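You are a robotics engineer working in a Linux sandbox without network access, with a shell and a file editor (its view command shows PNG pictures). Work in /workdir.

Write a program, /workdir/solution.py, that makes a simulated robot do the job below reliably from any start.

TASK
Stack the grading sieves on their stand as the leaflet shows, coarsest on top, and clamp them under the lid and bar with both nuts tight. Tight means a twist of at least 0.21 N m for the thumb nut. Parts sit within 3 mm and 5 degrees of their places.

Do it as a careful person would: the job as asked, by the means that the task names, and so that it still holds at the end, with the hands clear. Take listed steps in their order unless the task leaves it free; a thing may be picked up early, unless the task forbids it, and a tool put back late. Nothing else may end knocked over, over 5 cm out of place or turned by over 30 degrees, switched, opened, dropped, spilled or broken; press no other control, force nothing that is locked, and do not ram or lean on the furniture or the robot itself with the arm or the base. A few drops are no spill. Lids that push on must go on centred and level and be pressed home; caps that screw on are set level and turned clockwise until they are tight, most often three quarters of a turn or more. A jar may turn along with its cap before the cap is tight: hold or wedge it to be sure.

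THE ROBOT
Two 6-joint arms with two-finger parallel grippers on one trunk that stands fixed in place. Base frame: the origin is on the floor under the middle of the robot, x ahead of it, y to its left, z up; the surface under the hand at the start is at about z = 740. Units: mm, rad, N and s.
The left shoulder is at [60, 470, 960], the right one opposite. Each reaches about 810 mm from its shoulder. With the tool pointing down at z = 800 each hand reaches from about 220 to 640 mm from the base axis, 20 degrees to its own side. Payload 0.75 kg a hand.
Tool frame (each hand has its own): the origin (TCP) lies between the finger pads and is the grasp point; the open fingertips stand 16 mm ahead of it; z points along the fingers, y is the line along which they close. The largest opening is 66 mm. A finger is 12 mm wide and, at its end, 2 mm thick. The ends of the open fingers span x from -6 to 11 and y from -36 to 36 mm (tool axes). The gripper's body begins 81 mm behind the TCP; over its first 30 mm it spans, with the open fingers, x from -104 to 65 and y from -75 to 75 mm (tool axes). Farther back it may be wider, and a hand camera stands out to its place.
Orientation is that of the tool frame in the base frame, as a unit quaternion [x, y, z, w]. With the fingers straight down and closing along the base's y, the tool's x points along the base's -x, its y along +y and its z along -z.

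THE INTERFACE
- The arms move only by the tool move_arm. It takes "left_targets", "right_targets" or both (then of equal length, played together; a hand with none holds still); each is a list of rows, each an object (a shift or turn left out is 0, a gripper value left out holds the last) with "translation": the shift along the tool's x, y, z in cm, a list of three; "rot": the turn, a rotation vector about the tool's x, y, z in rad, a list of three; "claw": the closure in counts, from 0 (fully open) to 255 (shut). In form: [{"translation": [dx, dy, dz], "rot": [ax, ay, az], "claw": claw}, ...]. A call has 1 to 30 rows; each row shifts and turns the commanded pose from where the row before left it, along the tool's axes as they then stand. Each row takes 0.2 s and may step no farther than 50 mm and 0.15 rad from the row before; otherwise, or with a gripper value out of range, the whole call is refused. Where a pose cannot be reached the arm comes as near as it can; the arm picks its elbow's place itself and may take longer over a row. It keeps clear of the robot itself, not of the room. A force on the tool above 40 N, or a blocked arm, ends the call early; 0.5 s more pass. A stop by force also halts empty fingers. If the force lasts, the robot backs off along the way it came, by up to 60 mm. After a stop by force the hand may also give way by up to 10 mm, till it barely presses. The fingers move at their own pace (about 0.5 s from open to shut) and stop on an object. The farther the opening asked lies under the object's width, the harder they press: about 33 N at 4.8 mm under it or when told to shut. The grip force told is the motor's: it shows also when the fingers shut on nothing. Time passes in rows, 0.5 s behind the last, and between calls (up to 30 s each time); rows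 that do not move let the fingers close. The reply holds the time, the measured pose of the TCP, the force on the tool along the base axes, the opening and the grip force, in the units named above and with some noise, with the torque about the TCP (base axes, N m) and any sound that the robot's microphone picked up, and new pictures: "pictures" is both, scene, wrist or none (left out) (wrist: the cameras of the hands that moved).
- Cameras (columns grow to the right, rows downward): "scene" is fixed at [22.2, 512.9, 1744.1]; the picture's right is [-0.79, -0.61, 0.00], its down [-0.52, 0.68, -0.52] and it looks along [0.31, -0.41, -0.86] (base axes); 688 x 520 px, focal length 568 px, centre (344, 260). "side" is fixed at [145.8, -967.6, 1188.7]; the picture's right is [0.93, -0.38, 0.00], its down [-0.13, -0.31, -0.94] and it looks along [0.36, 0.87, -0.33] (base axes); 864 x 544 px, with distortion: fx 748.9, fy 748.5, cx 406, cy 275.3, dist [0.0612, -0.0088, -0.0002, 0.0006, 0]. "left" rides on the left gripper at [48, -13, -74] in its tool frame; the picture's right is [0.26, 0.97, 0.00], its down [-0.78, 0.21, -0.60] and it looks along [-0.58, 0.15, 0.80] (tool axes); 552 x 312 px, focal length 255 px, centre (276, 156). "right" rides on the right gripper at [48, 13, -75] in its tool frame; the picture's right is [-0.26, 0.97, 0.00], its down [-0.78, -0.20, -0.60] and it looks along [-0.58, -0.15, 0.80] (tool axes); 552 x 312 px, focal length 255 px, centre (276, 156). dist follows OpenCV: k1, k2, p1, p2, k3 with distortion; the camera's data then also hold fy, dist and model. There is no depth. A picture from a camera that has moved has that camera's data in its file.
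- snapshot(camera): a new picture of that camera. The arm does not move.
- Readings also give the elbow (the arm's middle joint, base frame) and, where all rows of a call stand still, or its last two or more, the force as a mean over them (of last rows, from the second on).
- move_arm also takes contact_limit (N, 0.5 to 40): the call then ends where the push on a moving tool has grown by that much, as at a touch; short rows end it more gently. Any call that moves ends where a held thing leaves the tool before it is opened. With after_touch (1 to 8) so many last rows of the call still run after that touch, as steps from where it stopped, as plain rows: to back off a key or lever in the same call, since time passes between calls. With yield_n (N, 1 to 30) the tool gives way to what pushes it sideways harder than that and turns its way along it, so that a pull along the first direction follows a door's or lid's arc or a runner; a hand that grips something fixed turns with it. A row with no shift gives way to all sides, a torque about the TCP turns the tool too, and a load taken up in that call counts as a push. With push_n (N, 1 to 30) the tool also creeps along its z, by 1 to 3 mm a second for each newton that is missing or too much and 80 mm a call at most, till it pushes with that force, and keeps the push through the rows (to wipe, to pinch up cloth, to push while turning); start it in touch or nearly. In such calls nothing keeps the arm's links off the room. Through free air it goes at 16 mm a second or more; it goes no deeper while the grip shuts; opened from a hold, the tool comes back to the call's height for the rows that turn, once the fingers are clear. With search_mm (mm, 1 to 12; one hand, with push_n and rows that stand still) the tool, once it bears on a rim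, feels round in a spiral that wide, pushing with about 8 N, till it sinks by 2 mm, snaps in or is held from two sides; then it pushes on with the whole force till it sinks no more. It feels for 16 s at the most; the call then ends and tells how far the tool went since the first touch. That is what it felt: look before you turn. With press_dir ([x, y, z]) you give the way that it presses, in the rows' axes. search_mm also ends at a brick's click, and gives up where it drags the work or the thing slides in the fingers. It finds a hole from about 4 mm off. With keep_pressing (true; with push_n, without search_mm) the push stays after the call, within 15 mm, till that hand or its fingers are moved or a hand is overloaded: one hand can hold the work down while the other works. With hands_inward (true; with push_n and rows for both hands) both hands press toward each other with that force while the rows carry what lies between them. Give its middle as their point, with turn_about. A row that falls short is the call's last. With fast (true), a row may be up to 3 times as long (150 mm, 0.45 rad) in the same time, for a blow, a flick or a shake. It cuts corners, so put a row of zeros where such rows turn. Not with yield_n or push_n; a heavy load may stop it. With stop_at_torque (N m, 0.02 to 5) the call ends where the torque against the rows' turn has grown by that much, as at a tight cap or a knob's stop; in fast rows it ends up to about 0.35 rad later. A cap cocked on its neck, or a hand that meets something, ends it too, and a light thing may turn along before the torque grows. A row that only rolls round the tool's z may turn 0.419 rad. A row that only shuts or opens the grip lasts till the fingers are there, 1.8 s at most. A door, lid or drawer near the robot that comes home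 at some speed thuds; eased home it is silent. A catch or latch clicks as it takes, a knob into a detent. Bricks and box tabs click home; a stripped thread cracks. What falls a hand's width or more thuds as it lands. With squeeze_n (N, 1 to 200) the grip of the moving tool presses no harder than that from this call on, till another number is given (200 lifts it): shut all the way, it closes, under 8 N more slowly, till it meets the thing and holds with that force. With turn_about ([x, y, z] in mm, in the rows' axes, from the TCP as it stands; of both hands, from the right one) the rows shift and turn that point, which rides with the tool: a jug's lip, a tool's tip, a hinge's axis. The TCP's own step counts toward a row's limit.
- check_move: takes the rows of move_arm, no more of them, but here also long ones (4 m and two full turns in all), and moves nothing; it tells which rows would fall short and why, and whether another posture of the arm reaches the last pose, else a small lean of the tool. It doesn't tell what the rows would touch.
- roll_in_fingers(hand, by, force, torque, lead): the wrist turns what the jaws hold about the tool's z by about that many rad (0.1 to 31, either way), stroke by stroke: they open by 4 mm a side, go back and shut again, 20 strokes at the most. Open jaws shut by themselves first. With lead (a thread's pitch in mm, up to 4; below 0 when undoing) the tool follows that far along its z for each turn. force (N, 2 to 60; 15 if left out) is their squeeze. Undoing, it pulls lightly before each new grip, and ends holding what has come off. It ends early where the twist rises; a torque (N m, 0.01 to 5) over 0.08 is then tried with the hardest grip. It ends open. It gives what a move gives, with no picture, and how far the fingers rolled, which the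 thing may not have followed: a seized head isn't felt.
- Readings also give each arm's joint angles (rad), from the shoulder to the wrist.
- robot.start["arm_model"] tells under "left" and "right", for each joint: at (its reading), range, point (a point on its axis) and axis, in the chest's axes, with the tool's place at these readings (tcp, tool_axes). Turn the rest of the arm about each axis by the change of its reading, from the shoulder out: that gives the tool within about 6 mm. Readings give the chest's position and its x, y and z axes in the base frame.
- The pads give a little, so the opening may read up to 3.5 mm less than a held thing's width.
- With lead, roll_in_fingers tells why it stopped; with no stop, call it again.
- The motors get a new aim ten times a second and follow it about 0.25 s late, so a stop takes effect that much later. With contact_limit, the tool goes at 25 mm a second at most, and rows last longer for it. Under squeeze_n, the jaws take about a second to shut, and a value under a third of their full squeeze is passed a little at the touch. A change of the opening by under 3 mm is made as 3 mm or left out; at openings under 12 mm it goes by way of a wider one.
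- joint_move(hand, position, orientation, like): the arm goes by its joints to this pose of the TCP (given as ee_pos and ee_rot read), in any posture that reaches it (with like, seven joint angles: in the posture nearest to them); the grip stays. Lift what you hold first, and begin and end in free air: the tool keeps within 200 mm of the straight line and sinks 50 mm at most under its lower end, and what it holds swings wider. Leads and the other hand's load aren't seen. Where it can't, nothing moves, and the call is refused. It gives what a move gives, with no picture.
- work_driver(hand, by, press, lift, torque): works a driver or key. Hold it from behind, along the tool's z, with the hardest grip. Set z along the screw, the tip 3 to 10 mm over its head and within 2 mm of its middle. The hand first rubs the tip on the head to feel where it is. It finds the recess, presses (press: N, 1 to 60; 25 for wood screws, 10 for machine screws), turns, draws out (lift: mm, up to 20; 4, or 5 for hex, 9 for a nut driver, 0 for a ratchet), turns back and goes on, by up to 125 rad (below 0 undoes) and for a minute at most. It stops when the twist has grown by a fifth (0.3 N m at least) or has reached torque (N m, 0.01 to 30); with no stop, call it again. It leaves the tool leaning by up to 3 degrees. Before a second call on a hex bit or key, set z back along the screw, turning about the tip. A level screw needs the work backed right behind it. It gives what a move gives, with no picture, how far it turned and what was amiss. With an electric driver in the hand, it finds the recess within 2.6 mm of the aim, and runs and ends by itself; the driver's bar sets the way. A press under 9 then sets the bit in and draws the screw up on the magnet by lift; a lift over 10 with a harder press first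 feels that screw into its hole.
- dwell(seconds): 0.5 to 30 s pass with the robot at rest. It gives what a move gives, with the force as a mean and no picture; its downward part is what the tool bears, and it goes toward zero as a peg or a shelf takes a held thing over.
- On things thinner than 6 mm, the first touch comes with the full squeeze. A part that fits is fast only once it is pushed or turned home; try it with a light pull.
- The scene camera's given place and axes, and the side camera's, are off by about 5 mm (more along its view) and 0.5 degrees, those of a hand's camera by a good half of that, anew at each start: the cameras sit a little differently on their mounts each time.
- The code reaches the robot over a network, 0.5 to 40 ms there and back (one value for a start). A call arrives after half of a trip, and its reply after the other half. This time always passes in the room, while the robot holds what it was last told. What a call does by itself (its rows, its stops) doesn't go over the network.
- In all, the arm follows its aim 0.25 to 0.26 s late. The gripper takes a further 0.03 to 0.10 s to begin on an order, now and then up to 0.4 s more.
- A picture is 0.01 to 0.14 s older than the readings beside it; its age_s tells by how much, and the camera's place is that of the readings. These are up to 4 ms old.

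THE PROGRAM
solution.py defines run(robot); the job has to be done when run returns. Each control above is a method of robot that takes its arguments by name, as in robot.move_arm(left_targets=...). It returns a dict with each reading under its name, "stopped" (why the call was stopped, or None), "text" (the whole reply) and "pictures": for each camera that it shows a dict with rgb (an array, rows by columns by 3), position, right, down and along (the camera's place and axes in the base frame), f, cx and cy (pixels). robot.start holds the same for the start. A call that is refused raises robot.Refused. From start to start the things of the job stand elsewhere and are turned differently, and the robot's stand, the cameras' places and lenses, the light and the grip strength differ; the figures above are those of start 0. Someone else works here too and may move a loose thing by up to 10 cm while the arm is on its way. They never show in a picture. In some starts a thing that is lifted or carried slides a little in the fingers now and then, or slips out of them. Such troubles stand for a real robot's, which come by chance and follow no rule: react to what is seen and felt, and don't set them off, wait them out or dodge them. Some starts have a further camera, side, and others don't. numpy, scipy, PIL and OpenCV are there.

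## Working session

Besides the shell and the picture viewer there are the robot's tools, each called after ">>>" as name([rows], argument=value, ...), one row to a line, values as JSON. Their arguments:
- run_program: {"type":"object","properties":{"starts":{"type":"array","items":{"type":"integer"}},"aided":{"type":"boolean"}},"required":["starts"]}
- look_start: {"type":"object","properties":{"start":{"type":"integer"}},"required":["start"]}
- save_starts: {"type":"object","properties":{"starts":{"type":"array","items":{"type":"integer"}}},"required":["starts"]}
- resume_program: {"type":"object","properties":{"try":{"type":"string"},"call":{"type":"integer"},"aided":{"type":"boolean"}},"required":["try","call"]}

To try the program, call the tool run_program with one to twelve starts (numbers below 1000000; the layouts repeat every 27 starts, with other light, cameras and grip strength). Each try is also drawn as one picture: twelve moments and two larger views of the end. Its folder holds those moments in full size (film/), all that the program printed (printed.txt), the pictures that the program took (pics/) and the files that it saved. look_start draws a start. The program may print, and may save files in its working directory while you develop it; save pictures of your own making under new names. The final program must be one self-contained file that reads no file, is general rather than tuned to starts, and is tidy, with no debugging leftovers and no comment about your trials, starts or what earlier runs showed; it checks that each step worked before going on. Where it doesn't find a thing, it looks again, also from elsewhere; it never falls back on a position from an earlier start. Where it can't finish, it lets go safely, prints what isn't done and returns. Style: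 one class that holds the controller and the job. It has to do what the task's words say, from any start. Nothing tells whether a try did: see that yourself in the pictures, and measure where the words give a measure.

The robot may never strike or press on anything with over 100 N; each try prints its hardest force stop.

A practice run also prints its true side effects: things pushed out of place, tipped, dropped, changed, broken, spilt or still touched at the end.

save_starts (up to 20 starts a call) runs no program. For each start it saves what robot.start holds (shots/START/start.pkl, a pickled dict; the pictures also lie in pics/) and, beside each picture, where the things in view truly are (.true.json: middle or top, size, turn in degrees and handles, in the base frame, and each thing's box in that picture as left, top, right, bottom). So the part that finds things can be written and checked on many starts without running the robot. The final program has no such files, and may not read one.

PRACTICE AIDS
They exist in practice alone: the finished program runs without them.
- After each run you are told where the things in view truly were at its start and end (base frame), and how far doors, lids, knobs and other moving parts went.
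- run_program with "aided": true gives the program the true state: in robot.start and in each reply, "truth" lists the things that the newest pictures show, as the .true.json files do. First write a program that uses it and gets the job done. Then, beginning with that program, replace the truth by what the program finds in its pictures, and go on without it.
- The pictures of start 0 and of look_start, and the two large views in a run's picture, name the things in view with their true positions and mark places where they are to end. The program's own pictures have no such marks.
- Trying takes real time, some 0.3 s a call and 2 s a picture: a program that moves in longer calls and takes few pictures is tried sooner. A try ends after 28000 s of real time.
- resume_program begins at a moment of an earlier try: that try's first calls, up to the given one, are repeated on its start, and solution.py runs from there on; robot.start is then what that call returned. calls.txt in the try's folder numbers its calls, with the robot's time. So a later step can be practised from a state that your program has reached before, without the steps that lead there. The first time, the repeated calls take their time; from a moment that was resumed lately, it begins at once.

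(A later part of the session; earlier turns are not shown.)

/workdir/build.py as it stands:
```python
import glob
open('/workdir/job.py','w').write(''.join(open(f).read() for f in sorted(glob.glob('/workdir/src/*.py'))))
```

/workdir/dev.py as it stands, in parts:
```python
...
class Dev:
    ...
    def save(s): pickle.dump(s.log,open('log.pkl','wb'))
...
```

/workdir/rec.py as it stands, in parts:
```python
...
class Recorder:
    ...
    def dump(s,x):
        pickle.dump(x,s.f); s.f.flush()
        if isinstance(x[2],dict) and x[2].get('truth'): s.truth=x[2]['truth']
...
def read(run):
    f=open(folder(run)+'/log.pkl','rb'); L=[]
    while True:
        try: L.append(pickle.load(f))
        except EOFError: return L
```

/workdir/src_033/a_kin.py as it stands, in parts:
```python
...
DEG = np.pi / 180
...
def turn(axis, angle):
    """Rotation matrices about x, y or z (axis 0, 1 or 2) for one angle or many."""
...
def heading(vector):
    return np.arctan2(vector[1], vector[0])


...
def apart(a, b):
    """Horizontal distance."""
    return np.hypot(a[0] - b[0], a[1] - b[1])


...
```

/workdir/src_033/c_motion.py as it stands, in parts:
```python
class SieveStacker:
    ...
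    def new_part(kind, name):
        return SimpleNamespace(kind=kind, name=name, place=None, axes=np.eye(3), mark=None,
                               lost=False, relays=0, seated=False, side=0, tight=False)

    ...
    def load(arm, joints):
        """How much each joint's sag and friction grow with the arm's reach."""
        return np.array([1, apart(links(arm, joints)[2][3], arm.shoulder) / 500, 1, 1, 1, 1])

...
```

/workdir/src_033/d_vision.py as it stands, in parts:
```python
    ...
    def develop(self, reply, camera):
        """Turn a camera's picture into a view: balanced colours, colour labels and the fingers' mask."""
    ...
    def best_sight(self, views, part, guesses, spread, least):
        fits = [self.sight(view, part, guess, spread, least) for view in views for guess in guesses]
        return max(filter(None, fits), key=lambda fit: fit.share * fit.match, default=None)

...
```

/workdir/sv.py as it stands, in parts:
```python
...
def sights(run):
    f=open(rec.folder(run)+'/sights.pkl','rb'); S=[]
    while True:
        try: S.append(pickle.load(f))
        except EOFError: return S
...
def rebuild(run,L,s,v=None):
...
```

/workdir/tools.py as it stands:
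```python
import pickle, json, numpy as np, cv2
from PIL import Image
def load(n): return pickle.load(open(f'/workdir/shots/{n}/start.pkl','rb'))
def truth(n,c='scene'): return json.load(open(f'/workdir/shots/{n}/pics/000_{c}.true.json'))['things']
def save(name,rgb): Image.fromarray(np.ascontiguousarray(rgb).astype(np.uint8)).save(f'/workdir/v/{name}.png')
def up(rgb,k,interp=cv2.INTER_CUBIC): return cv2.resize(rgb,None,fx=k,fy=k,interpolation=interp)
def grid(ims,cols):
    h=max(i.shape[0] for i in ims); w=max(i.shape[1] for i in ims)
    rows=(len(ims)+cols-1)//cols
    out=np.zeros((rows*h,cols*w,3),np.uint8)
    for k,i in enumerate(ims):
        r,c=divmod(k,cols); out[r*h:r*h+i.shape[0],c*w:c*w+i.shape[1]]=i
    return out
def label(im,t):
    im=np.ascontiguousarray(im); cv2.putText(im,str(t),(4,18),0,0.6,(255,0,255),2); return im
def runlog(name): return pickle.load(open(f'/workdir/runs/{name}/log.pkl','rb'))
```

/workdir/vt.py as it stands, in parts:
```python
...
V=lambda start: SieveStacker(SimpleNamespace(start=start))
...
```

View /workdir/runs/033_start201/film.png

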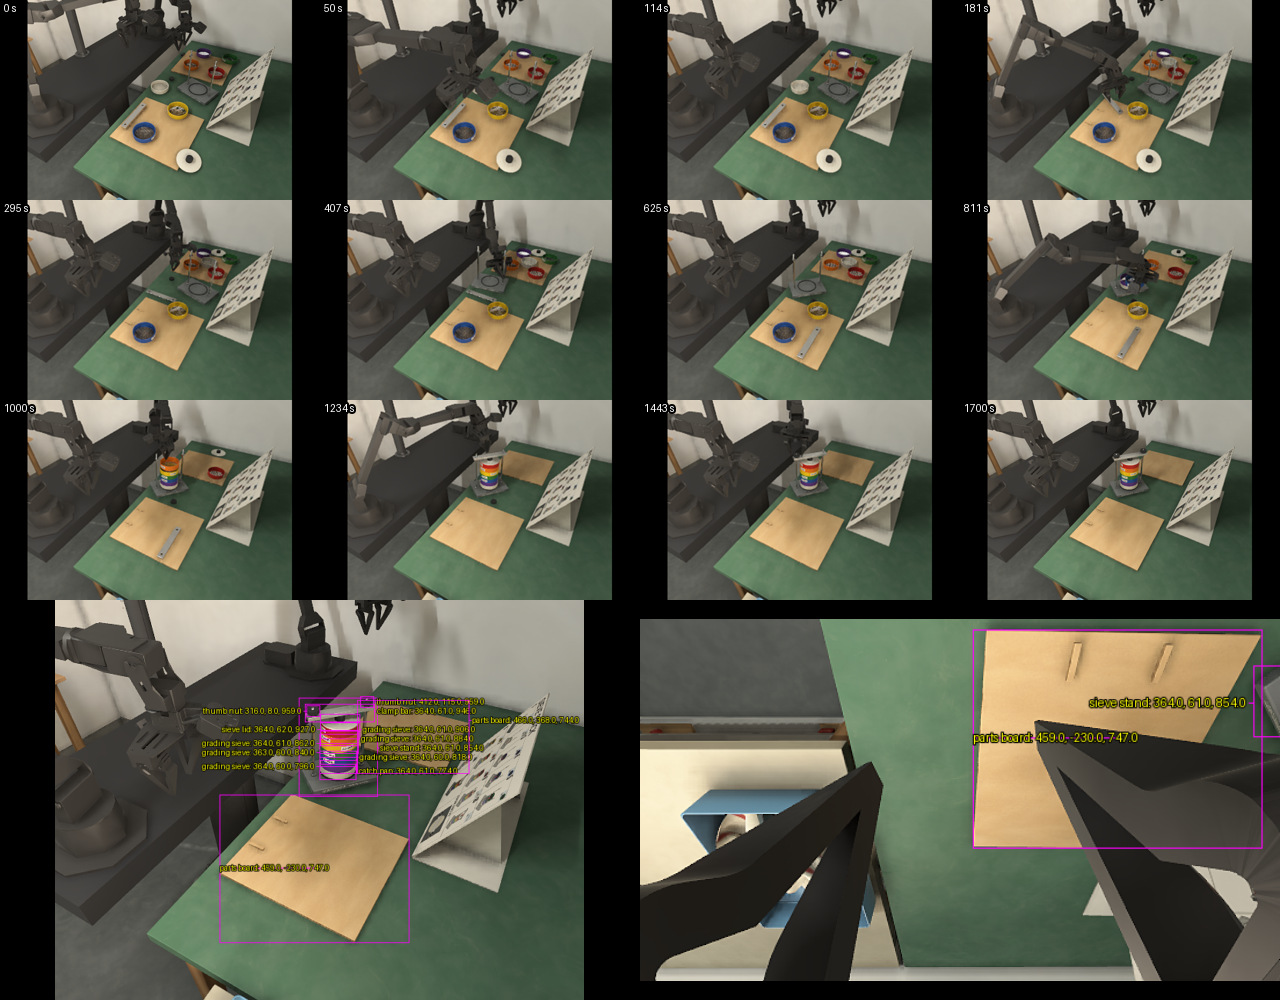

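```bash
cd /workdir; python - <<'E'
from PIL import Image
import glob
fs=sorted(glob.glob('runs/033_start*/film.png'))
ims=[Image.open(f).crop((55,600,585,1000)).resize((424,320)) for f in fs]
W=Image.new('RGB',(424*4,320*3))
for i,im in enumerate(ims): W.paste(im,(424*(i%4),320*(i//4)))
W.save('v/end033.png')
E
ls runs/033_start201/film; ls runs/033_start201/pics | tr '\n' ' ' | cut -c1-600; cat runs/033_start201/printed.txt; cat runs/033_start201/pics/$(ls runs/033_start201/pics | grep json | sed -n 100p)
```

```text
00_0s.png
01_50s.png
02_114s.png
03_181s.png
04_295s.png
05_407s.png
06_625s.png
07_811s.png
08_1000s.png
09_1234s.png
10_1443s.png
11_1700s.png
000_left.json 000_left.png 000_right.json 000_right.png 000_scene.json 000_scene.png 000_side.json 000_side.png 006_left.json 006_left.png 008_left.json 008_left.png 011_left.json 011_left.png 013_left.json 013_left.png 016_left.json 016_left.png 019_left.json 019_left.png 022_left.json 022_left.png 024_left.json 024_left.png 027_left.json 027_left.png 029_left.json 029_left.png 034_right.json 034_right.png 037_right.json 037_right.png 039_right.json 039_right.png 042_right.json 042_right.png 044_right.json 044_right.png 047_right.json 047_right.png 050_right.json 050_right.png 052_right.json 
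Setback: the studs are not at their places
Setback: the studs are not at their places
Setback: the studs are not at their places
Setback: the studs are not at their places
Setback: the second nut lies otherwise than it seemed
The sieves are stacked and clamped.
{"position": [367.8, 139.9, 875.1], "right": [0.7872, -0.6167, -0.0044], "down": [-0.4841, -0.6223, 0.615], "along": [-0.382, -0.4821, -0.7885], "f": 255.0, "cx": 276.0, "cy": 156.0, "age_s": 0.032}
```

View /workdir/v/end033.png

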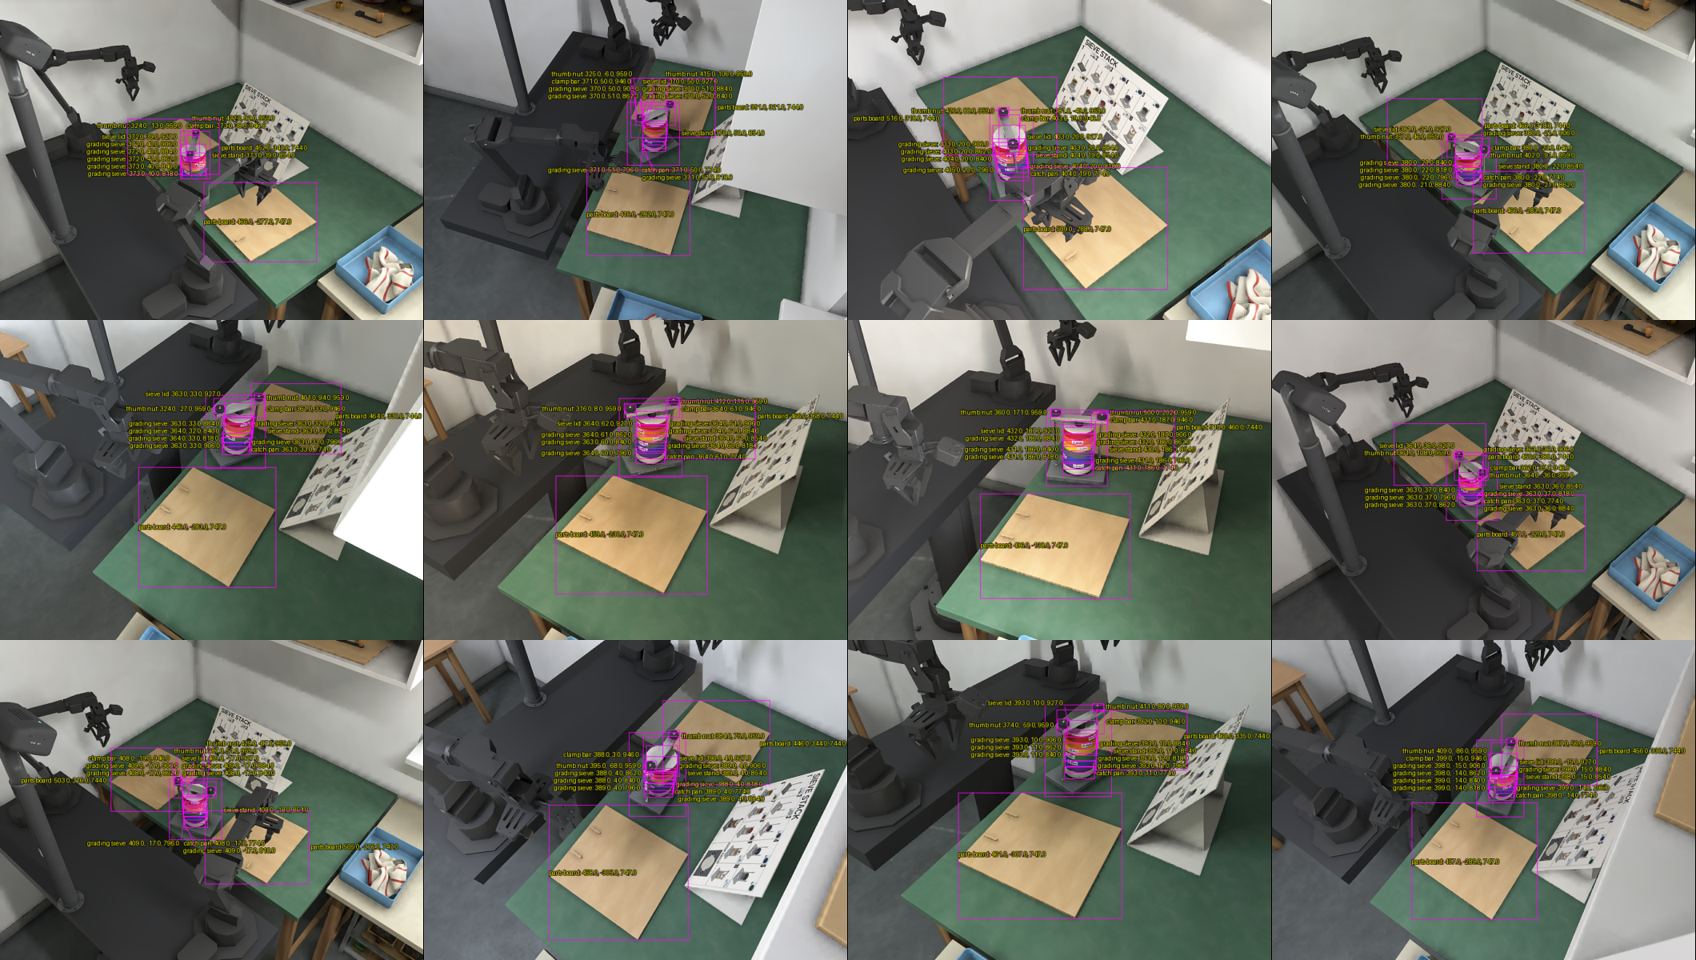

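```bash
cd /workdir; python - <<'E'
import json,glob,os,numpy as np
from PIL import Image,ImageDraw
calls={int(l.split()[0]):float(l.split()[1]) for l in open('runs/033_start201/calls.txt') if l.split()[0].isdigit()}
sel=[]
for f in sorted(glob.glob('runs/033_start201/pics/*.json'),key=lambda f:int(os.path.basename(f).split('_')[0])):
    n=int(os.path.basename(f).split('_')[0]); d=json.load(open(f))
    if n and 1000<calls[n]<1260:
        print(os.path.basename(f),calls[n],d['position'],d['along'])
        if d['position'][2]>1060: sel.append(f)
print(len(sel))
W=Image.new('RGB',(552*3,312*((len(sel)+2)//3)))
for i,f in enumerate(sel):
    im=Image.open(f.replace('.json','.png')).convert('RGB'); ImageDraw.Draw(im).text((3,3),os.path.basename(f),fill='yellow'); W.paste(im,(552*(i%3),312*(i//3)))
W.save('v/s201.png')
E
```

```text
585_right.json 1000.6 [431.6, 61.9, 998.4] [-0.1938, -0.1033, -0.9756]
590_right.json 1005.7 [460.0, -133.7, 942.7] [-0.1363, 0.1921, -0.9719]
592_right.json 1007.6 [449.2, -153.9, 895.5] [0.0191, 0.2231, -0.9746]
598_right.json 1016.4 [465.0, -158.8, 912.3] [0.0271, 0.2276, -0.9733]
601_right.json 1020.3 [495.3, -0.0, 992.8] [-0.1981, -0.0944, -0.9757]
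605_right.json 1029.3 [431.7, 58.6, 975.1] [-0.1943, -0.0996, -0.9759]
608_right.json 1032.3 [431.5, 58.7, 965.7] [-0.1908, -0.0886, -0.9777]
612_right.json 1042.3 [431.0, 49.0, 986.6] [-0.2035, -0.1089, -0.973]
619_left.json 1049.7 [343.7, 142.4, 1012.6] [-0.2505, -0.5734, -0.78]
623_left.json 1054.1 [351.2, 248.5, 933.3] [0.5581, 0.1952, -0.8064]
625_left.json 1056.9 [349.3, 248.5, 891.7] [0.5622, 0.1779, -0.8076]
631_left.json 1068.4 [349.1, 248.8, 897.3] [0.5602, 0.175, -0.8096]
633_left.json 1072.6 [278.5, 191.9, 1008.1] [-0.2601, -0.5616, -0.7855]
637_left.json 1079.7 [342.8, 136.3, 987.0] [-0.2601, -0.5609, -0.786]
642_left.json 1090.8 [342.4, 135.9, 975.0] [-0.2581, -0.5698, -0.7802]
646_left.json 1097.1 [342.6, 136.7, 1007.3] [-0.261, -0.5692, -0.7798]
651_left.json 1108.2 [344.9, 141.4, 1035.5] [-0.2471, -0.5657, -0.7868]
655_left.json 1115.4 [516.6, 238.4, 935.1] [0.5604, 0.1682, -0.811]
657_left.json 1119.1 [515.8, 238.3, 890.5] [0.5631, 0.1681, -0.8091]
663_left.json 1129.6 [514.2, 237.9, 894.9] [0.5663, 0.1632, -0.8079]
666_left.json 1132.3 [281.0, 195.6, 1027.2] [-0.2557, -0.559, -0.7888]
669_left.json 1134.4 [344.8, 140.3, 1009.1] [-0.2567, -0.5656, -0.7837]
672_left.json 1137.5 [345.4, 140.7, 994.7] [-0.2507, -0.5698, -0.7826]
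677_left.json 1149.0 [344.2, 140.1, 1025.4] [-0.2469, -0.5754, -0.7798]
681_left.json 1152.9 [449.4, 186.4, 1086.8] [-0.3319, -0.67, -0.664]
685_left.json 1157.2 [284.0, 109.3, 1105.4] [0.5804, -0.091, -0.8093]
687_left.json 1159.0 [311.0, 148.6, 1107.6] [0.2557, -0.5616, -0.7869]
690_left.json 1162.3 [450.0, 183.6, 1085.4] [-0.3326, -0.6667, -0.6669]
694_left.json 1166.4 [284.4, 108.5, 1104.8] [0.5816, -0.0898, -0.8085]
696_left.json 1169.5 [311.7, 147.3, 1107.0] [0.2517, -0.5649, -0.7858]
699_left.json 1174.1 [449.4, 185.5, 1088.3] [-0.3316, -0.6694, -0.6648]
703_left.json 1184.1 [284.3, 109.3, 1105.2] [0.5841, -0.0887, -0.8068]
705_left.json 1189.8 [310.2, 148.4, 1107.5] [0.2516, -0.5649, -0.7859]
709_left.json 1195.7 [449.2, 185.1, 1083.7] [-0.336, -0.6652, -0.6668]
711_left.json 1198.9 [383.0, 110.1, 1054.8] [-0.2634, -0.5603, -0.7853]
715_left.json 1207.2 [483.8, 636.4, 919.7] [0.2104, -0.588, -0.781]
717_left.json 1208.7 [483.0, 634.2, 874.9] [0.2157, -0.5836, -0.7829]
728_left.json 1226.2 [485.4, 634.5, 881.3] [0.2098, -0.5839, -0.7843]
730_left.json 1228.6 [317.7, 165.4, 1049.5] [-0.2468, -0.5614, -0.79]
733_left.json 1232.1 [383.0, 107.5, 1031.5] [-0.25, -0.5617, -0.7886]
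735_left.json 1234.3 [382.7, 108.1, 1018.6] [-0.2505, -0.5632, -0.7874]
740_left.json 1254.6 [379.1, 107.6, 1048.7] [-0.2605, -0.5566, -0.7889]Traceback (most recent call last):
  File "<stdin>", line 7, in <module>
KeyError: 1003
```

View /workdir/v/s201.png

```text
The path /workdir/v/s201.png does not exist. Please provide a valid path.
```

```bash
cd /workdir; python - <<'E'
import json,glob,os,numpy as np
from PIL import Image,ImageDraw
sel=[f'runs/033_start201/pics/{n}_left.png' for n in (619,651,681,690,699,709)]
W=Image.new('RGB',(828*2,468*3))
for i,f in enumerate(sel):
    im=Image.open(f).convert('RGB').resize((828,468),Image.LANCZOS); ImageDraw.Draw(im).text((3,3),os.path.basename(f),fill='yellow'); W.paste(im,(828*(i%2),468*(i//2)))
W.save('v/s201.png')
E
python - <<'E'
import json,glob,os
calls={int(l.split()[0]):float(l.split()[1]) for l in open('/workdir/runs/033_start201/calls.txt') if l.split()[0].isdigit()}
for f in sorted(glob.glob('/workdir/runs/033_start201/pics/*.json'),key=lambda f:int(os.path.basename(f).split('_')[0])):
    n=int(os.path.basename(f).split('_')[0]); d=json.load(open(f))
    if 560<n<760 and d['position'][2]>1060: print(os.path.basename(f),d['position'],d['along'])
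E
```

```text
681_left.json [449.4, 186.4, 1086.8] [-0.3319, -0.67, -0.664]
685_left.json [284.0, 109.3, 1105.4] [0.5804, -0.091, -0.8093]
687_left.json [311.0, 148.6, 1107.6] [0.2557, -0.5616, -0.7869]
690_left.json [450.0, 183.6, 1085.4] [-0.3326, -0.6667, -0.6669]
694_left.json [284.4, 108.5, 1104.8] [0.5816, -0.0898, -0.8085]
696_left.json [311.7, 147.3, 1107.0] [0.2517, -0.5649, -0.7858]
699_left.json [449.4, 185.5, 1088.3] [-0.3316, -0.6694, -0.6648]
703_left.json [284.3, 109.3, 1105.2] [0.5841, -0.0887, -0.8068]
705_left.json [310.2, 148.4, 1107.5] [0.2516, -0.5649, -0.7859]
709_left.json [449.2, 185.1, 1083.7] [-0.336, -0.6652, -0.6668]
753_left.json [452.8, 185.6, 1083.5] [-0.3453, -0.6605, -0.6667]
757_left.json [287.9, 101.6, 1105.2] [0.5821, -0.0933, -0.8078]
759_left.json [316.0, 140.9, 1107.7] [0.2539, -0.5622, -0.7871]
```

View /workdir/v/s201.png

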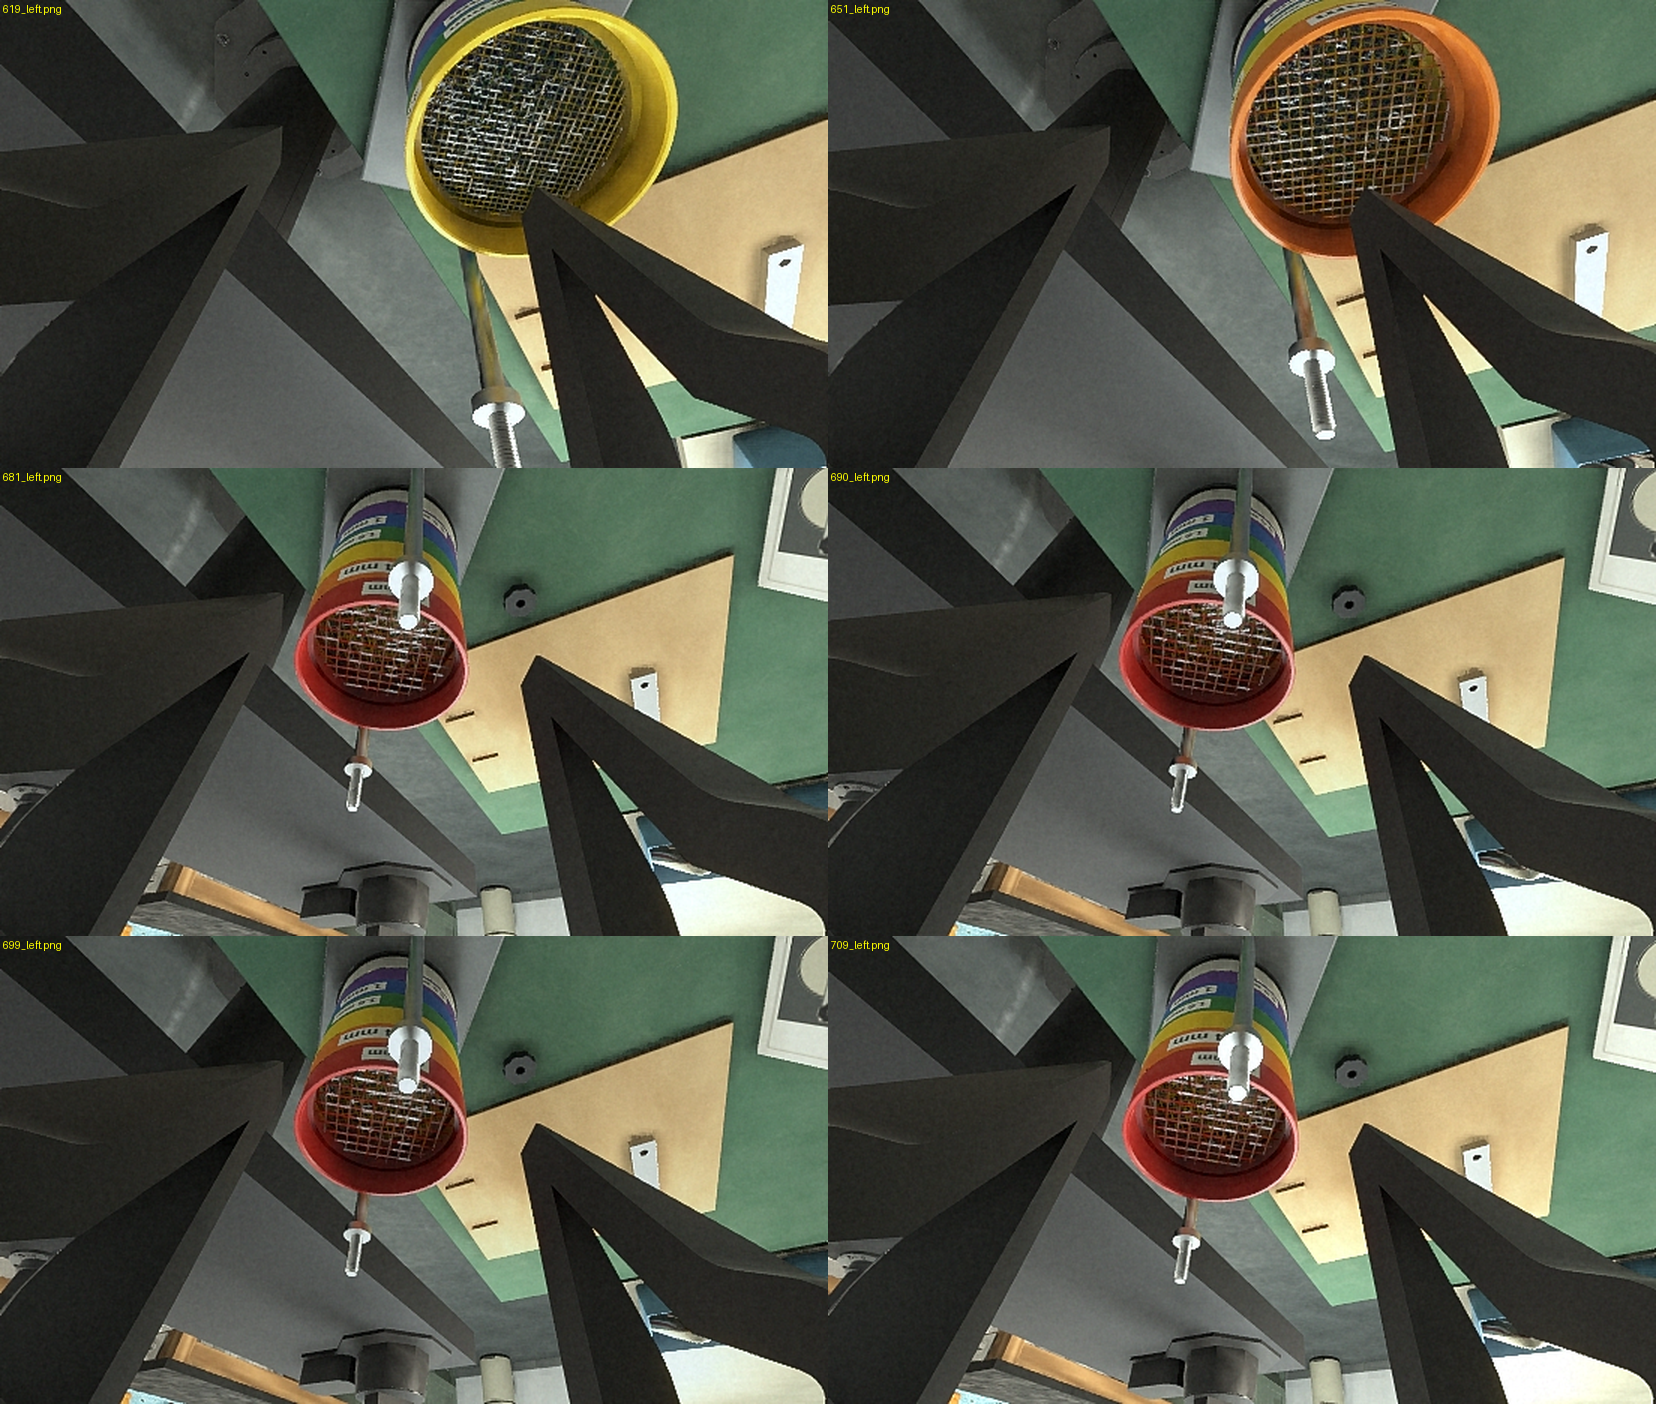

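```bash
cd /workdir; grep -l studs t*.py; cat rec.py; cat dev_solution.py; for f in t62.py t65.py t66.py; do echo "--- $f"; cat $f; done
```

```text
t36.py
t37.py
t38.py
t47.py
t48.py
t55.py
t56.py
t66.py
"""development recorder: runs a copy of the job, pickles every call, traces methods, saves checkpoints"""
import pickle, shutil, importlib.util, time, traceback, glob, numpy as np, zlib, os
np.set_printoptions(suppress=True,precision=1,linewidth=220)
class Recorder:
    def __init__(s,robot,n=0):
        s.robot=robot; s.start=robot.start; s.Refused=robot.Refused; s.f=open('log.pkl','wb'); s.n=n; s.truth=[]; s.note=lambda *a:None; s.dump(('start',{},robot.start))
    def dump(s,x):
        pickle.dump(x,s.f); s.f.flush()
        if isinstance(x[2],dict) and x[2].get('truth'): s.truth=x[2]['truth']
    def __getattr__(s,name):
        def call(**kw):
            s.n+=1
            try: r=getattr(s.robot,name)(**kw)
            except s.Refused as e: s.dump((name,kw,str(e))); s.note('REFUSED',e); raise
            s.dump((name,kw,r))
            if r.get('stopped'): s.note('STOPPED',r['stopped'])
            snd=[l for l in r.get('text','').split('\n') if 'sound' in l.lower() or 'heard' in l.lower()]
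            if snd: s.note('SOUND',*snd)
            return r
        return call
def module(path):
    spec=importlib.util.spec_from_file_location('job',path); m=importlib.util.module_from_spec(spec); spec.loader.exec_module(m); return m
HALF=dict(sieve=14.5,pan=14.5,lid=12.5,bar=5,nut=8,stand=114.5,studs=114.5,tip=0)
def versus(T,part,pose):
    c=pose.place+HALF[part.kind]*pose.axes[:,2]; T=[t for t in T if t['name'].split()[-1]==part.kind.replace('studs','stand')]
    if not T: return ''
    t=min(T,key=lambda t:np.linalg.norm(t['centre']-c)); return ' err%s T%s/%s'%(c-t['centre'],t.get('tilt'),t.get('yaw'))
def short(x):
    if isinstance(x,np.ndarray): return str(x) if x.shape==(3,) else ''
    if isinstance(x,(float,np.floating)): return '%.2f'%x
    if isinstance(x,(bool,np.bool_,int,str)): return str(x)
    if hasattr(x,'lean'): return 'plan(%s lean %.0f strain %.1f)'%(x.arm.name,np.degrees(x.lean),x.strain)
    return getattr(x,'name','')
TRACE='check_lid centre best_sight see_tip hunt find_stack centre_camera survey find take let_go set_down shift see_stand pull draw_stand nest slip_on feel sway mount tighten stroke recover travel settle check_hold sight set_fingers locate see_support bring grasp set_aside misfit roll'.split()
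CHECK='survey shift pull draw_stand mount tighten bring'.split()
T0=time.time()
def instrument(m,job,R):
    out=open('trace.txt','w'); depth=[0]; quiet=[0]
    def note(*a): print('%4d %6.1f'%(R.n,job.now['t']),' '*depth[0],*a,file=out,flush=True)
    R.note=note; m.note=note
    def wrap(name,f):
        def g(self,*a,**k):
            args=' '.join(filter(None,map(short,a)))
            if name not in('sight','settle','set_fingers','travel','locate','check_hold','misfit','roll','stroke',"feel",'hunt','best_sight') and not quiet[0]: note(name,args)
            depth[0]+=1; quiet[0]+=name in('survey','locate','best_sight'); n0=R.n
            try: r=f(self,*a,**k)
            except Exception as e:
                if not getattr(e,'seen',0): note('!!',name,repr(e)); e.seen=1
                raise
            finally: depth[0]-=1; quiet[0]-=name in('survey','locate','best_sight')
            if not quiet[0]:
                if name in('sight','best_sight'):
                    if name=='best_sight': a=(r.view if r else a[0][0],a[1],a[2][len(a[2])//2])
                    note(name,a[1].name,'NONE' if r is None else '%s d%s t%.1f y%.1f m%.2f s%.2f'%(r.place,r.place-a[2].place,np.degrees(m.tilt(r.axes)),np.degrees(m.heading(r.axes[:,0])),r.match,r.share)+versus(R.truth,a[1],r))
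                    pickle.dump((R.n,a[1].name,a[1].kind,a[0].eye,a[0].axes,zlib.compress(a[0].free.tobytes()),(a[2].place,a[2].axes),r and (r.place,r.axes)),open('sights.pkl','ab'))
                elif name=='settle':
                    tcp,tool=self.pose(a[0]); pt=a[5] if len(a)>5 else np.zeros(3); note('settle',r,R.n-n0,'miss',a[1]+a[2]@pt-tcp-tool@pt,np.degrees(m.to_vector(a[2]@tool.T)),'F',np.array(self.now[a[0].name+'_ft_force']))
                elif name=='travel': note('travel',a[0].name,self.pose(a[0])[0],'miss',m.forward(*a[:2])[0]-self.pose(a[0])[0])
                elif name=='check_hold': note('held',self.held.place,np.degrees(m.to_vector(self.held.axes@np.diag([-1,1,-1.]))),'w',self.opening(self.held.arm))
                elif name=="feel": note("feel",a[1],self.held_pose().place-self.seat(self.held.part),'F',np.array(self.now[a[0].name+'_ft_force']))
                elif name=='centre_camera': note('camera',a[0].error[6:9])
                elif name=='misfit': note('misfit',a[0].name,'%.1f'%r[0],r[1],a[1].place-a[2])
                elif name=='roll' and a[1]>0: note('roll',r,'q%.2f'%self.reading(a[0])[5],'M',self.now[a[0].name+'_moment'],'w',self.opening(a[0]))
                elif name in('set_fingers','locate','stroke'): note(name,args,'->',short(r))
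            if name in CHECK:
                pickle.dump({k:v for k,v in vars(self).items() if k not in('robot','now')},open('state_%d.pkl'%R.n,'wb')); note('checkpoint',name,'real %.0f'%(time.time()-T0))
            return r
        return g
    for name in TRACE:
        if hasattr(m.SieveStacker,name): setattr(m.SieveStacker,name,wrap(name,getattr(m.SieveStacker,name)))
def run(robot,do=None,resume=None):
    shutil.copy('/workdir/job.py','job.py'); t=time.time(); c=time.process_time(); m=module('job.py'); R=Recorder(robot,resume[1] if resume else 0)
    if resume:
        job=m.SieveStacker.__new__(m.SieveStacker); job.__dict__.update(pickle.load(open(folder(resume[0])+'/state_%d.pkl'%resume[1],'rb'))); job.robot,job.now=R,R.start
    else: job=m.SieveStacker(R)
    instrument(m,job,R)
    try: do(job,m) if do else job.work()
    except Exception: print(traceback.format_exc()[-700:])
    print('real %.0f s cpu %.0f s'%(time.time()-t,time.process_time()-c))
def folder(run): return f'/workdir/runs/{run}' if os.path.isdir(f'/workdir/runs/{run}') else sorted(glob.glob(f'/workdir/runs/{run}*'))[-1]
def read(run):
    f=open(folder(run)+'/log.pkl','rb'); L=[]
    while True:
        try: L.append(pickle.load(f))
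        except EOFError: return L
import sys; sys.path.insert(0,'/workdir')
import rec
def run(robot): rec.run(robot)
--- t62.py
"dry run: how far each carried part goes near or beyond the table's edge"
import sys,io,contextlib
from fake import *
class F(Fake):
    def move(s,a,path,step=0,**k):
        if s.held and all(q is not None for q in path):
            J=np.vstack([np.linspace(x,y,12) for x,y in zip([a.q]+list(path),path)]); tcp,tool=forward(a,J); P=tcp+tool@s.held.place
            ins=at_cells(s.room.inside,P); ds=np.r_[0,np.linalg.norm(np.diff(P,axis=0),axis=1)]; e=s.stat.setdefault(s.held.part.name,np.array([0,0,0,999.,0]))
            e[0]+=ds.sum(); e[1]+=ds[ins<30].sum(); e[2]+=ds[ins<0].sum(); e[3]=min(e[3],ins.min()); e[4]=max(e[4],P[:,2].max())
        return Fake.move(s,a,path,step,**k)
tot=np.zeros(3)
for arg in sys.argv[1:]:
    lay,seed=(list(map(int,arg.split(':')))+[0])[:2]; f=F(lay,seed); f.stat={}; o=io.StringIO()
    with contextlib.redirect_stdout(o):
        try: f.work()
        except SystemError: print('Not done')
    S=np.array(list(f.stat.values())); tot+=S[:,:3].sum(0)
    print(arg,'' if o.getvalue().startswith('The') else o.getvalue()[:80],np.int32(f.stand.place[:2]),'edge%d'%GRID_X[f.room.inside>0].min(),np.int32(S[:,:3].sum(0)),*['%s:%d/%d/%d'%(n[:3],e[1],e[2],e[3]) for n,e in f.stat.items() if e[1]],flush=True)
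print('total',np.int32(tot))
--- t65.py
from sv import *
ims=[]
for run,n in (('030_start126',715),('030_start39',868),('031_start142',916)):
    L=rec.read(run); s=[s for s in sights(run) if s[0]==n][-1]; v,w=rebuild(run,L,s); part=kindpart(*s[1:3]); g=SimpleNamespace(place=s[6][0],axes=s[6][1])
    for sp in ((3,3,3),(3,3,1.5),(2,2,1.5),(1.5,1.5,1.5)):
        out=[]
        for spin in (0,15,30):
            f=v.fit(w,part,SimpleNamespace(place=g.place,axes=g.axes@turn(2,spin*DEG)),sp+(.01,.01,.1)); out.append('%s %.2f'%(f.place-g.place,f.share) if f else 'None')
        print(run,sp,*out)
    ims.append(show(v,w,part,s[6:8],4,65,run,1.6))
save('a',grid(ims,3))
--- t66.py
"lid offset as measured at the bar's see_studs, against the truth; number of centring grips"
import rec,sys,re,numpy as np
for run in sys.argv[1:]:
    T=open(rec.folder(run)+'/trace.txt').read().split('\n'); i=[k for k,l in enumerate(T) if 'mount bar' in l]
    if not i: continue
    j=[k for k,l in enumerate(T[:i[0]]) if 'centre lid' in l][-1]; n=sum('grasp lid' in l for l in T[j:i[0]])
    a=[l for l in T[i[0]:] if 'sight lid' in l][0]; b=[l for l in T[i[0]:] if 'studs' in l][0]
    g=lambda l,p:np.array(re.search(p+r'\[(.*?)\]',l)[1].split(),float)
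    try: m=(g(a,' ')-g(b,' '))[:2]; t=m-(g(a,'err')-g(b,'err'))[:2]; print(run,'grips',n,'measured',m.round(1),'%.1f'%np.hypot(*m),'true',t.round(0))
    except Exception as e: print(run,e)
```

```bash
cd /workdir; cat sv.py; for f in t55.py t56.py t48.py; do echo "--- $f"; cat $f; done; ls runs/032_start176 | head -8; ls runs/*/sights.pkl | wc -l
```

```text
"show sights: python sv.py run zoom half call[:name] ...   cyan = guess, magenta = result"
from vt import *
import pickle, zlib
def sights(run):
    f=open(rec.folder(run)+'/sights.pkl','rb'); S=[]
    while True:
        try: S.append(pickle.load(f))
        except EOFError: return S
def first_call(run): return int(open(rec.folder(run)+'/trace.txt').readline().split()[0])
def kindpart(name,kind): return SimpleNamespace(name=name,kind=kind)
def rebuild(run,L,s,v=None):
    n,name,kind,eye,axes,free,guess,res=s
    i=n-first_call(run)
    while not L[i][2].get('pictures'): i-=1
    cam=min(L[i][2]['pictures'],key=lambda c:np.linalg.norm(L[i][2]['pictures'][c]['position']-eye))
    if v is None:
        v=V(L[0][2] if 'left' in L[0][2]['pictures'] and 'right' in L[0][2]['pictures'] else tools.load(0))
    if 'left_width' in L[i][2]: v.now=L[i][2]
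    w=v.develop(L[i][2],cam); w.eye,w.axes=eye,axes; w.free=np.frombuffer(zlib.decompress(free),'u1').reshape(w.free.shape); w.truth=L[i][2].get('truth',[]); w.raw=L[i][2]['pictures'][cam]['rgb']
    return v,w
def show(v,w,part,poses,k,half,text='',gain=1.0):
    im=np.clip(up(w.raw,k)*gain,0,255).astype('u1'); c,_=cv2.findContours(up(w.free,k,cv2.INTER_NEAREST),cv2.RETR_LIST,cv2.CHAIN_APPROX_NONE); cv2.drawContours(im,c,-1,(255,255,0),1)
    for p,col in zip(poses,[(0,255,255),(255,0,255),(0,255,0)]):
        if p is not None: overlay(v,w,part,SimpleNamespace(place=p[0],axes=p[1]),im,k,col)
    if half:
        u=v.project(w,poses[0][0]+8*UP)[0]; u=np.clip(u,half,np.array([552,312])-half).astype(int); im=im[(u[1]-half)*k:(u[1]+half)*k,(u[0]-half)*k:(u[0]+half)*k]
    return label(im.copy(),text)
if __name__=='__main__':
    run,k,half=sys.argv[1],int(sys.argv[2]),int(sys.argv[3]); L=rec.read(run); S=sights(run); ims=[]
    import os
    for a in sys.argv[4:]:
        n,_,name=a.partition(':')
        for s in [s for s in S if s[0]==int(n) and name in s[1]][-1:]:
            if 1:
                v,w=rebuild(run,L,s); ims.append(show(v,w,kindpart(*s[1:3]),s[6:8],k,half,f'{n} {s[1]}',float(os.environ.get('GAIN',1))))
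    save('a',grid(ims,max(1,min(len(ims),(1700 if half else 2300)//ims[0].shape[1]))))
--- t55.py
"bar probes: true offset of the holes from the studs at each probe, and what followed"
import sys,re,glob,numpy as np,rec
for run in sys.argv[1:]:
    lines=open(rec.folder(run)+'/trace.txt').read().split('\n'); L=None; on=False; ev=[]
    for l in lines:
        if 'slip_on bar' in l: on=True; ev.append('|')
        elif on and 'misfit bar' in l:
            n=int(l.split()[0]); L=L or rec.read(run); T=[t for r in L[:n+1] if isinstance(r[2],dict) for t in r[2].get('truth',[])]
            b=[t for t in T if t['name']=='clamp bar'][-1]; s=[t for t in T if t['name']=='sieve stand'][-1]
            y=np.radians(s['yaw']); d=np.array(b['centre'])-s['centre']
            ev.append('(%.1f %.1f y%d t%d z%d)'%(d[0]*np.cos(y)+d[1]*np.sin(y),d[1]*np.cos(y)-d[0]*np.sin(y),(b['yaw']-s['yaw']+90)%180-90,b.get('tilt',0),b['centre'][2]))
        elif on and ' feel ' in l: ev.append('F')
        elif on and ('let_go' in l or '!!' in l): on=False; ev.append('ok' if 'let_go' in l else '!!')
    print(run,*ev,flush=True)
--- t56.py
"bar over the studs: fit lid in the held view, compare relative estimate with the truth"
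from vt import *
import pickle,glob,re
for run in sys.argv[1:]:
    lines=open(rec.folder(run)+'/trace.txt').read().split('\n'); ks=[k for k,l in enumerate(lines) if 'slip_on bar' in l]
    if not ks: continue
    L=rec.read(run)
    for k in ks:
        n0=int(lines[k].split()[0]); st=max(int(f.split('_')[-1][:-4]) for f in glob.glob(rec.folder(run)+'/state_*.pkl') if int(f.split('_')[-1][:-4])<=n0)
        J=SieveStacker.__new__(SieveStacker); J.__dict__.update(pickle.load(open(rec.folder(run)+'/state_%d.pkl'%st,'rb')))
        num=lambda l,key:np.array(re.search(key+r'\[([^\]]*)\]',l).group(1).split(),float)
        lid=[l for l in lines[:k] if 'sight lid [' in l][-1]; arm=re.findall(r'plan\((\w+) lean (\S+)',[l for l in lines[:k] if 'take bar' in l][-1])[0]
        mis=next((j for j in range(k,k+30) if 'misfit bar' in lines[j]),None)
        if mis is None: continue
        out=[]
        for j in (next(j for j in range(k,k+9) if ' held ' in lines[j]),mis-1):
            n=int(lines[j].split()[0]); J.now=L[n][2]; view=J.develop(J.now,arm[0]); T=[t for r in L[:n+1] if isinstance(r[2],dict) for t in r[2].get('truth',[])]
            tb,tl=([t for t in T if t['name']==name][-1] for name in('clamp bar','sieve lid'))
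            bar=view.tcp+view.tool@num(lines[j],'held '); slid=num(lines[j-1],'bar ') if 'NONE' not in lines[j-1] else bar; lid0=num(lid,'lid '); ex=-unit(view.tool[:,0]*[1,1,0]); E=np.array([ex,np.cross(UP,ex),UP])
            fit=J.sight(view,J.layers[7],SimpleNamespace(place=lid0,axes=np.eye(3)),(3,3,3,.005,.005,.02),.1)
            true=np.array(tb['centre'])-tl['centre']+[0,0,7.5]
            out.append('old%s slid%s'%(E@(true-bar+lid0),E@(true-slid+lid0))+(' dlid%s'%(E@(fit.place-lid0)) if fit else ' none'))
        print(run[-7:],arm[0][0],arm[1],*[o.replace('[ ','[').replace('  ',' ') for o in out],flush=True)
--- t48.py
"bench for the stud tip fit"
from sv import *
D=pickle.load(open('v/studs.pkl','rb')); ims=[]; v=V(tools.load(0)); tip=v.new_part('tip','tip'); E=[]
for d in D:
    w=d['w']; w.rgb=w.rgb.astype('f4'); p,a=d['bar']; g=p+d['side']*POST*a[:,0]+10*UP
    fits=[v.sight(w,tip,SimpleNamespace(place=g+[x,y,0],axes=np.eye(3)),(2,2,.3,.003,.003,.003),.4) for x in(-4,0,4) for y in(-4,0,4)]
    fits=sorted(filter(None,fits),key=lambda f:-f.share); f=fits[0] if fits else None
    second=next((x.share for x in fits if apart(x.place,f.place)>1.2),0)
    ex=unit(w.tool[:,0]*[1,1,0]); ey=np.cross(ex,UP)*w.arm.sign; T=lambda e:np.array([e@ex,e@ey])
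    if d['after'] is not None and f: E.append(np.r_[T(g-d['after']),T(f.place-d['after'])])
    if not f or f.share<.7 or second>f.share-.1 or d['after'] is not None and apart(f.place,d['after'])>2: print(d['run'],d['n'],f and '%.2f/%.2f'%(f.share,second),E[-1] if d['after'] is not None else '')
    u=v.project(w,g+9*UP)[0]; u=np.clip(u,32,[520,280]).astype(int); im=up(w.raw,4).copy()
    if f: overlay(v,w,tip,f,im,4)
    ims.append(label(im[4*(u[1]-32):4*(u[1]+32),4*(u[0]-25):4*(u[0]+25)].copy(),d['run'][-2:]+' %d'%d['n']))
E=np.array(E); print(len(E),'median',np.median(E,0),'mad',1.48*np.median(abs(E-np.median(E,0)),0),'std',E.std(0))
save('a',grid(ims[-40:],10))
__pycache__
calls.txt
film
film.png
job.py
log.pkl
pics
printed.txt
99
```

```bash
cd /workdir; cat vt.py | head -40; cat > t67.py <<'E'
"gather stud views of aided runs"
from sv import *
import glob,os
D=[]
for d in sorted(glob.glob('runs/03[012]_*')):
    run=os.path.basename(d); S=sights(run); idx=[k for k,s in enumerate(S) if s[2]=='studs']
    if not idx: continue
    L=rec.read(run)
    for k in idx:
        s=S[k]; v,w=rebuild(run,L,s); top=[t for t in S[:k] if t[0]==s[0]]
        w.rgb=w.rgb.astype('f2'); T=[t for r in L[:s[0]+1] if isinstance(r[2],dict) for t in r[2].get('truth',[])]
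        tr={n:[t for t in T if t['name']==n][-1] for n in('sieve stand','sieve lid')}; tr['red']=max((t for t in w.truth if t['name']=='grading sieve'),key=lambda t:t['centre'][2],default=None)
        D.append(dict(run=run,n=s[0],w=w,guess=s[6],res=s[7],top=top[-1][1:3]+(top[-1][7],) if top else None,truth=tr))
    del L
pickle.dump(D,open('v/studs2.pkl','wb')); print(len(D))
E
export OMP_NUM_THREADS=1; time python t67.py
```

```text
"vision test bench"
import rec, tools, time, sys
from tools import save, grid, label, up
exec(open('/workdir/build.py').read()); exec(compile(open('/workdir/job.py').read(),'/workdir/job.py','exec')); np.set_printoptions(suppress=True,precision=1,linewidth=200)
V=lambda start: SieveStacker(SimpleNamespace(start=start))
COL=np.array([[40,90,60],[220,180,130],[128,128,128],[150,60,200],[40,80,230],[0,220,0],[240,220,0],[255,130,0],[230,0,0]],'u1')
def views_of(run):
    L=rec.read(run); v=V(L[0][2]); out=[]
    for n,k,r in L:
        if 'left_width' in r: v.now=r
        for c in r['pictures']:
            if c!='side': w=v.develop(r,c); w.name=c; out.append(w)
    T={(t['name'],tuple(t['centre'])):t for n,k,r in L for t in r.get('truth',[])}
    return v,out,list(T.values())
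def overlay(v,view,part,pose,im,k,col=(255,0,255)):
    for t,o in outlines(part,pose.axes.T@(view.eye-pose.place)):
        for u in (v.project(view,o[:,0]@pose.axes.T+pose.place)[0]+.5)*k-.5:
            if abs(u).max()<5000: cv2.circle(im,tuple(int(round(a)) for a in u),0 if k<2 else 1,col,-1)
HALF=dict(sieve=14.5,pan=14.5,lid=12.5,bar=5,nut=8,stand=114.5)
def error(T,part):
    if part.place is None: return None
    c=part.place+HALF[part.kind]*(part.axes[:,2] if part.kind!='stand' else UP)
    T=[t for t in T if t['name'].split()[-1]==part.kind]
    if not T: return None
    t=min(T,key=lambda t:apart(t['centre'],c)); return c-t['centre'],t
def roomimage(v):
    r=v.room; im=np.zeros(r.inside.shape+(3,),'u1'); im[r.inside>0]=(40,90,60); im[r.on_board>0]=(220,180,130); im[r.taken]//=2; im[...,2]=np.where(r.height>0,(r.height-740).clip(0,255),im[...,2]); im[r.walls<0]=(90,0,0)
    cells=np.dstack([GRID_X,GRID_Y])
    for p in v.things(): im[prism_gap(cells,footprint(p))[...,0]<0]=COL[LABELS.index(p.name)] if p.kind=='sieve' else (255,255,255) if p.kind!='nut' else (255,0,255)
    return im[::-1,::-1]
87
real	0m14.297s
user	0m9.023s
sys	0m2.428s
```

```bash
cd /workdir; cat > t68.py <<'E'
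"stud fit: old test against new"
from sv import *
import json,glob,os
from PIL import Image
v=V(tools.load(0)); studs=v.new_part('studs','studs'); base=outlines
def fitwith(test,w,place,axes):
    globals()['outlines']=lambda part,eye:[(test,o) for _,o in base(part,eye)] if part.kind=='studs' else base(part,eye)
    G=[SimpleNamespace(place=place+a*axes[:,0],axes=turn(2,y)@axes) for a in(-2,2) for y in(-.035,0,.035)]
    return v.best_sight([w],studs,G,(3,3,1,.002,.002,.025),.2)
TESTS=['grey or dark','grey or dark or light']
if sys.argv[1]=='aided':
    D=pickle.load(open('v/studs2.pkl','rb')); E=[]
    for d in D:
        w=d['w']; w.rgb=w.rgb.astype('f4'); p,a=d['guess']; a=turn(2,.035)@a; p=p-2*a[:,0]
        F=[fitwith(t,w,p,a) for t in TESTS]; top=d['top'][2][0]; tt=d['truth']['sieve lid' if d['top'][1]=='lid' else 'red']; true=(np.array(tt['centre'])-d['truth']['sieve stand']['centre'])[:2]
        ex=a[:2,0]*np.sign(a[:2,0]@(p-w.eye)[:2]); M=np.array([ex,[-ex[1],ex[0]]])
        e=[np.r_[M@((top-f.place)[:2]-true),f.share,f.match] for f in F]; E.append(np.r_[e[0],e[1]])
        if min(f.share for f in F)<.68 or apart(F[0].place,F[1].place)>.5: print(d['run'],d['n'],np.round(E[-1]*100).astype(int),flush=True)
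    E=np.array(E); np.set_printoptions(precision=2); print('mean',E.mean(0),'\nstd',E.std(0),'\nmin',E.min(0),'\nmax',E.max(0))
else:
    for n in (681,690,699,709,753):
        j=json.load(open(f'runs/033_start201/pics/{n}_left.json')); j['rgb']=np.array(Image.open(f'runs/033_start201/pics/{n}_left.png').convert('RGB'))
        w=v.develop({'pictures':{'x':j}},'x'); top=v.layers[6] if n<750 else v.layers[7]; top.place=np.array([364,61,892. if n<750 else 914]); 
        f=v.best_sight([w],top,[SimpleNamespace(place=top.place+[x,y,z],axes=np.eye(3)) for x in(-15,0,15) for y in(-15,0,15) for z in (-10,0,10)],(7,7,5,.03,.03,.02),.2)
        p=f.place-(top.place[2]-740)*f.axes[:,2]; F=[fitwith(t,w,p,f.axes@turn(2,48*DEG)) for t in TESTS]
        print(n,f.place,'%.2f'%f.share,*['| %s y%.1f s%.2f m%.2f'%(g.place-p,heading(g.axes[:,0])/DEG,g.share,g.match) if g else 'None' for g in F])
E
export OMP_NUM_THREADS=1; python t68.py 201 & python t68.py aided; wait
```

```text
681 [364.4  57.3 903.8] 0.64 | [-5.   1.2  0.9] y47.9 s0.50 m0.50 | [-5.   1.2  0.9] y47.9 s0.50 m0.50
690 [364.3  57.3 903.6] 0.58 | [-5.   0.9  0.6] y47.9 s0.60 m0.60 | [-5.   0.9  0.6] y47.9 s0.60 m0.60
699 [364.2  57.5 904. ] 0.60 | [-2.9  2.8  0.1] y47.9 s0.50 m0.50 | [-2.9  2.8  0.1] y47.9 s0.50 m0.50
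709 [364.   56.9 903.1] 0.60 | [-1.5  1.1  0.2] y50.2 s0.60 m0.60 | [-1.5  1.1  0.2] y50.2 s0.60 m0.60
753 [361.8  55.8 922.6] 0.97 | [-3.7  0.7  0. ] y47.7 s0.46 m0.46 | [-3.7  0.7  0. ] y47.7 s0.46 m0.46
032_start174 518 [-53 -88  64  64 -53 -88  64  64]
032_start180 490 [  9 -38  67  67   9 -38  67  67]
032_start180 535 [ 31 -51  67  67  31 -51  67  67]
mean [-0.49 -0.    0.83  0.83 -0.49 -0.    0.83  0.83] 
std [0.92 0.56 0.07 0.07 0.92 0.56 0.07 0.07] 
min [-2.58 -1.32  0.64  0.64 -2.58 -1.32  0.64  0.64] 
max [1.57 1.25 0.95 0.95 1.57 1.25 0.95 0.95]
```

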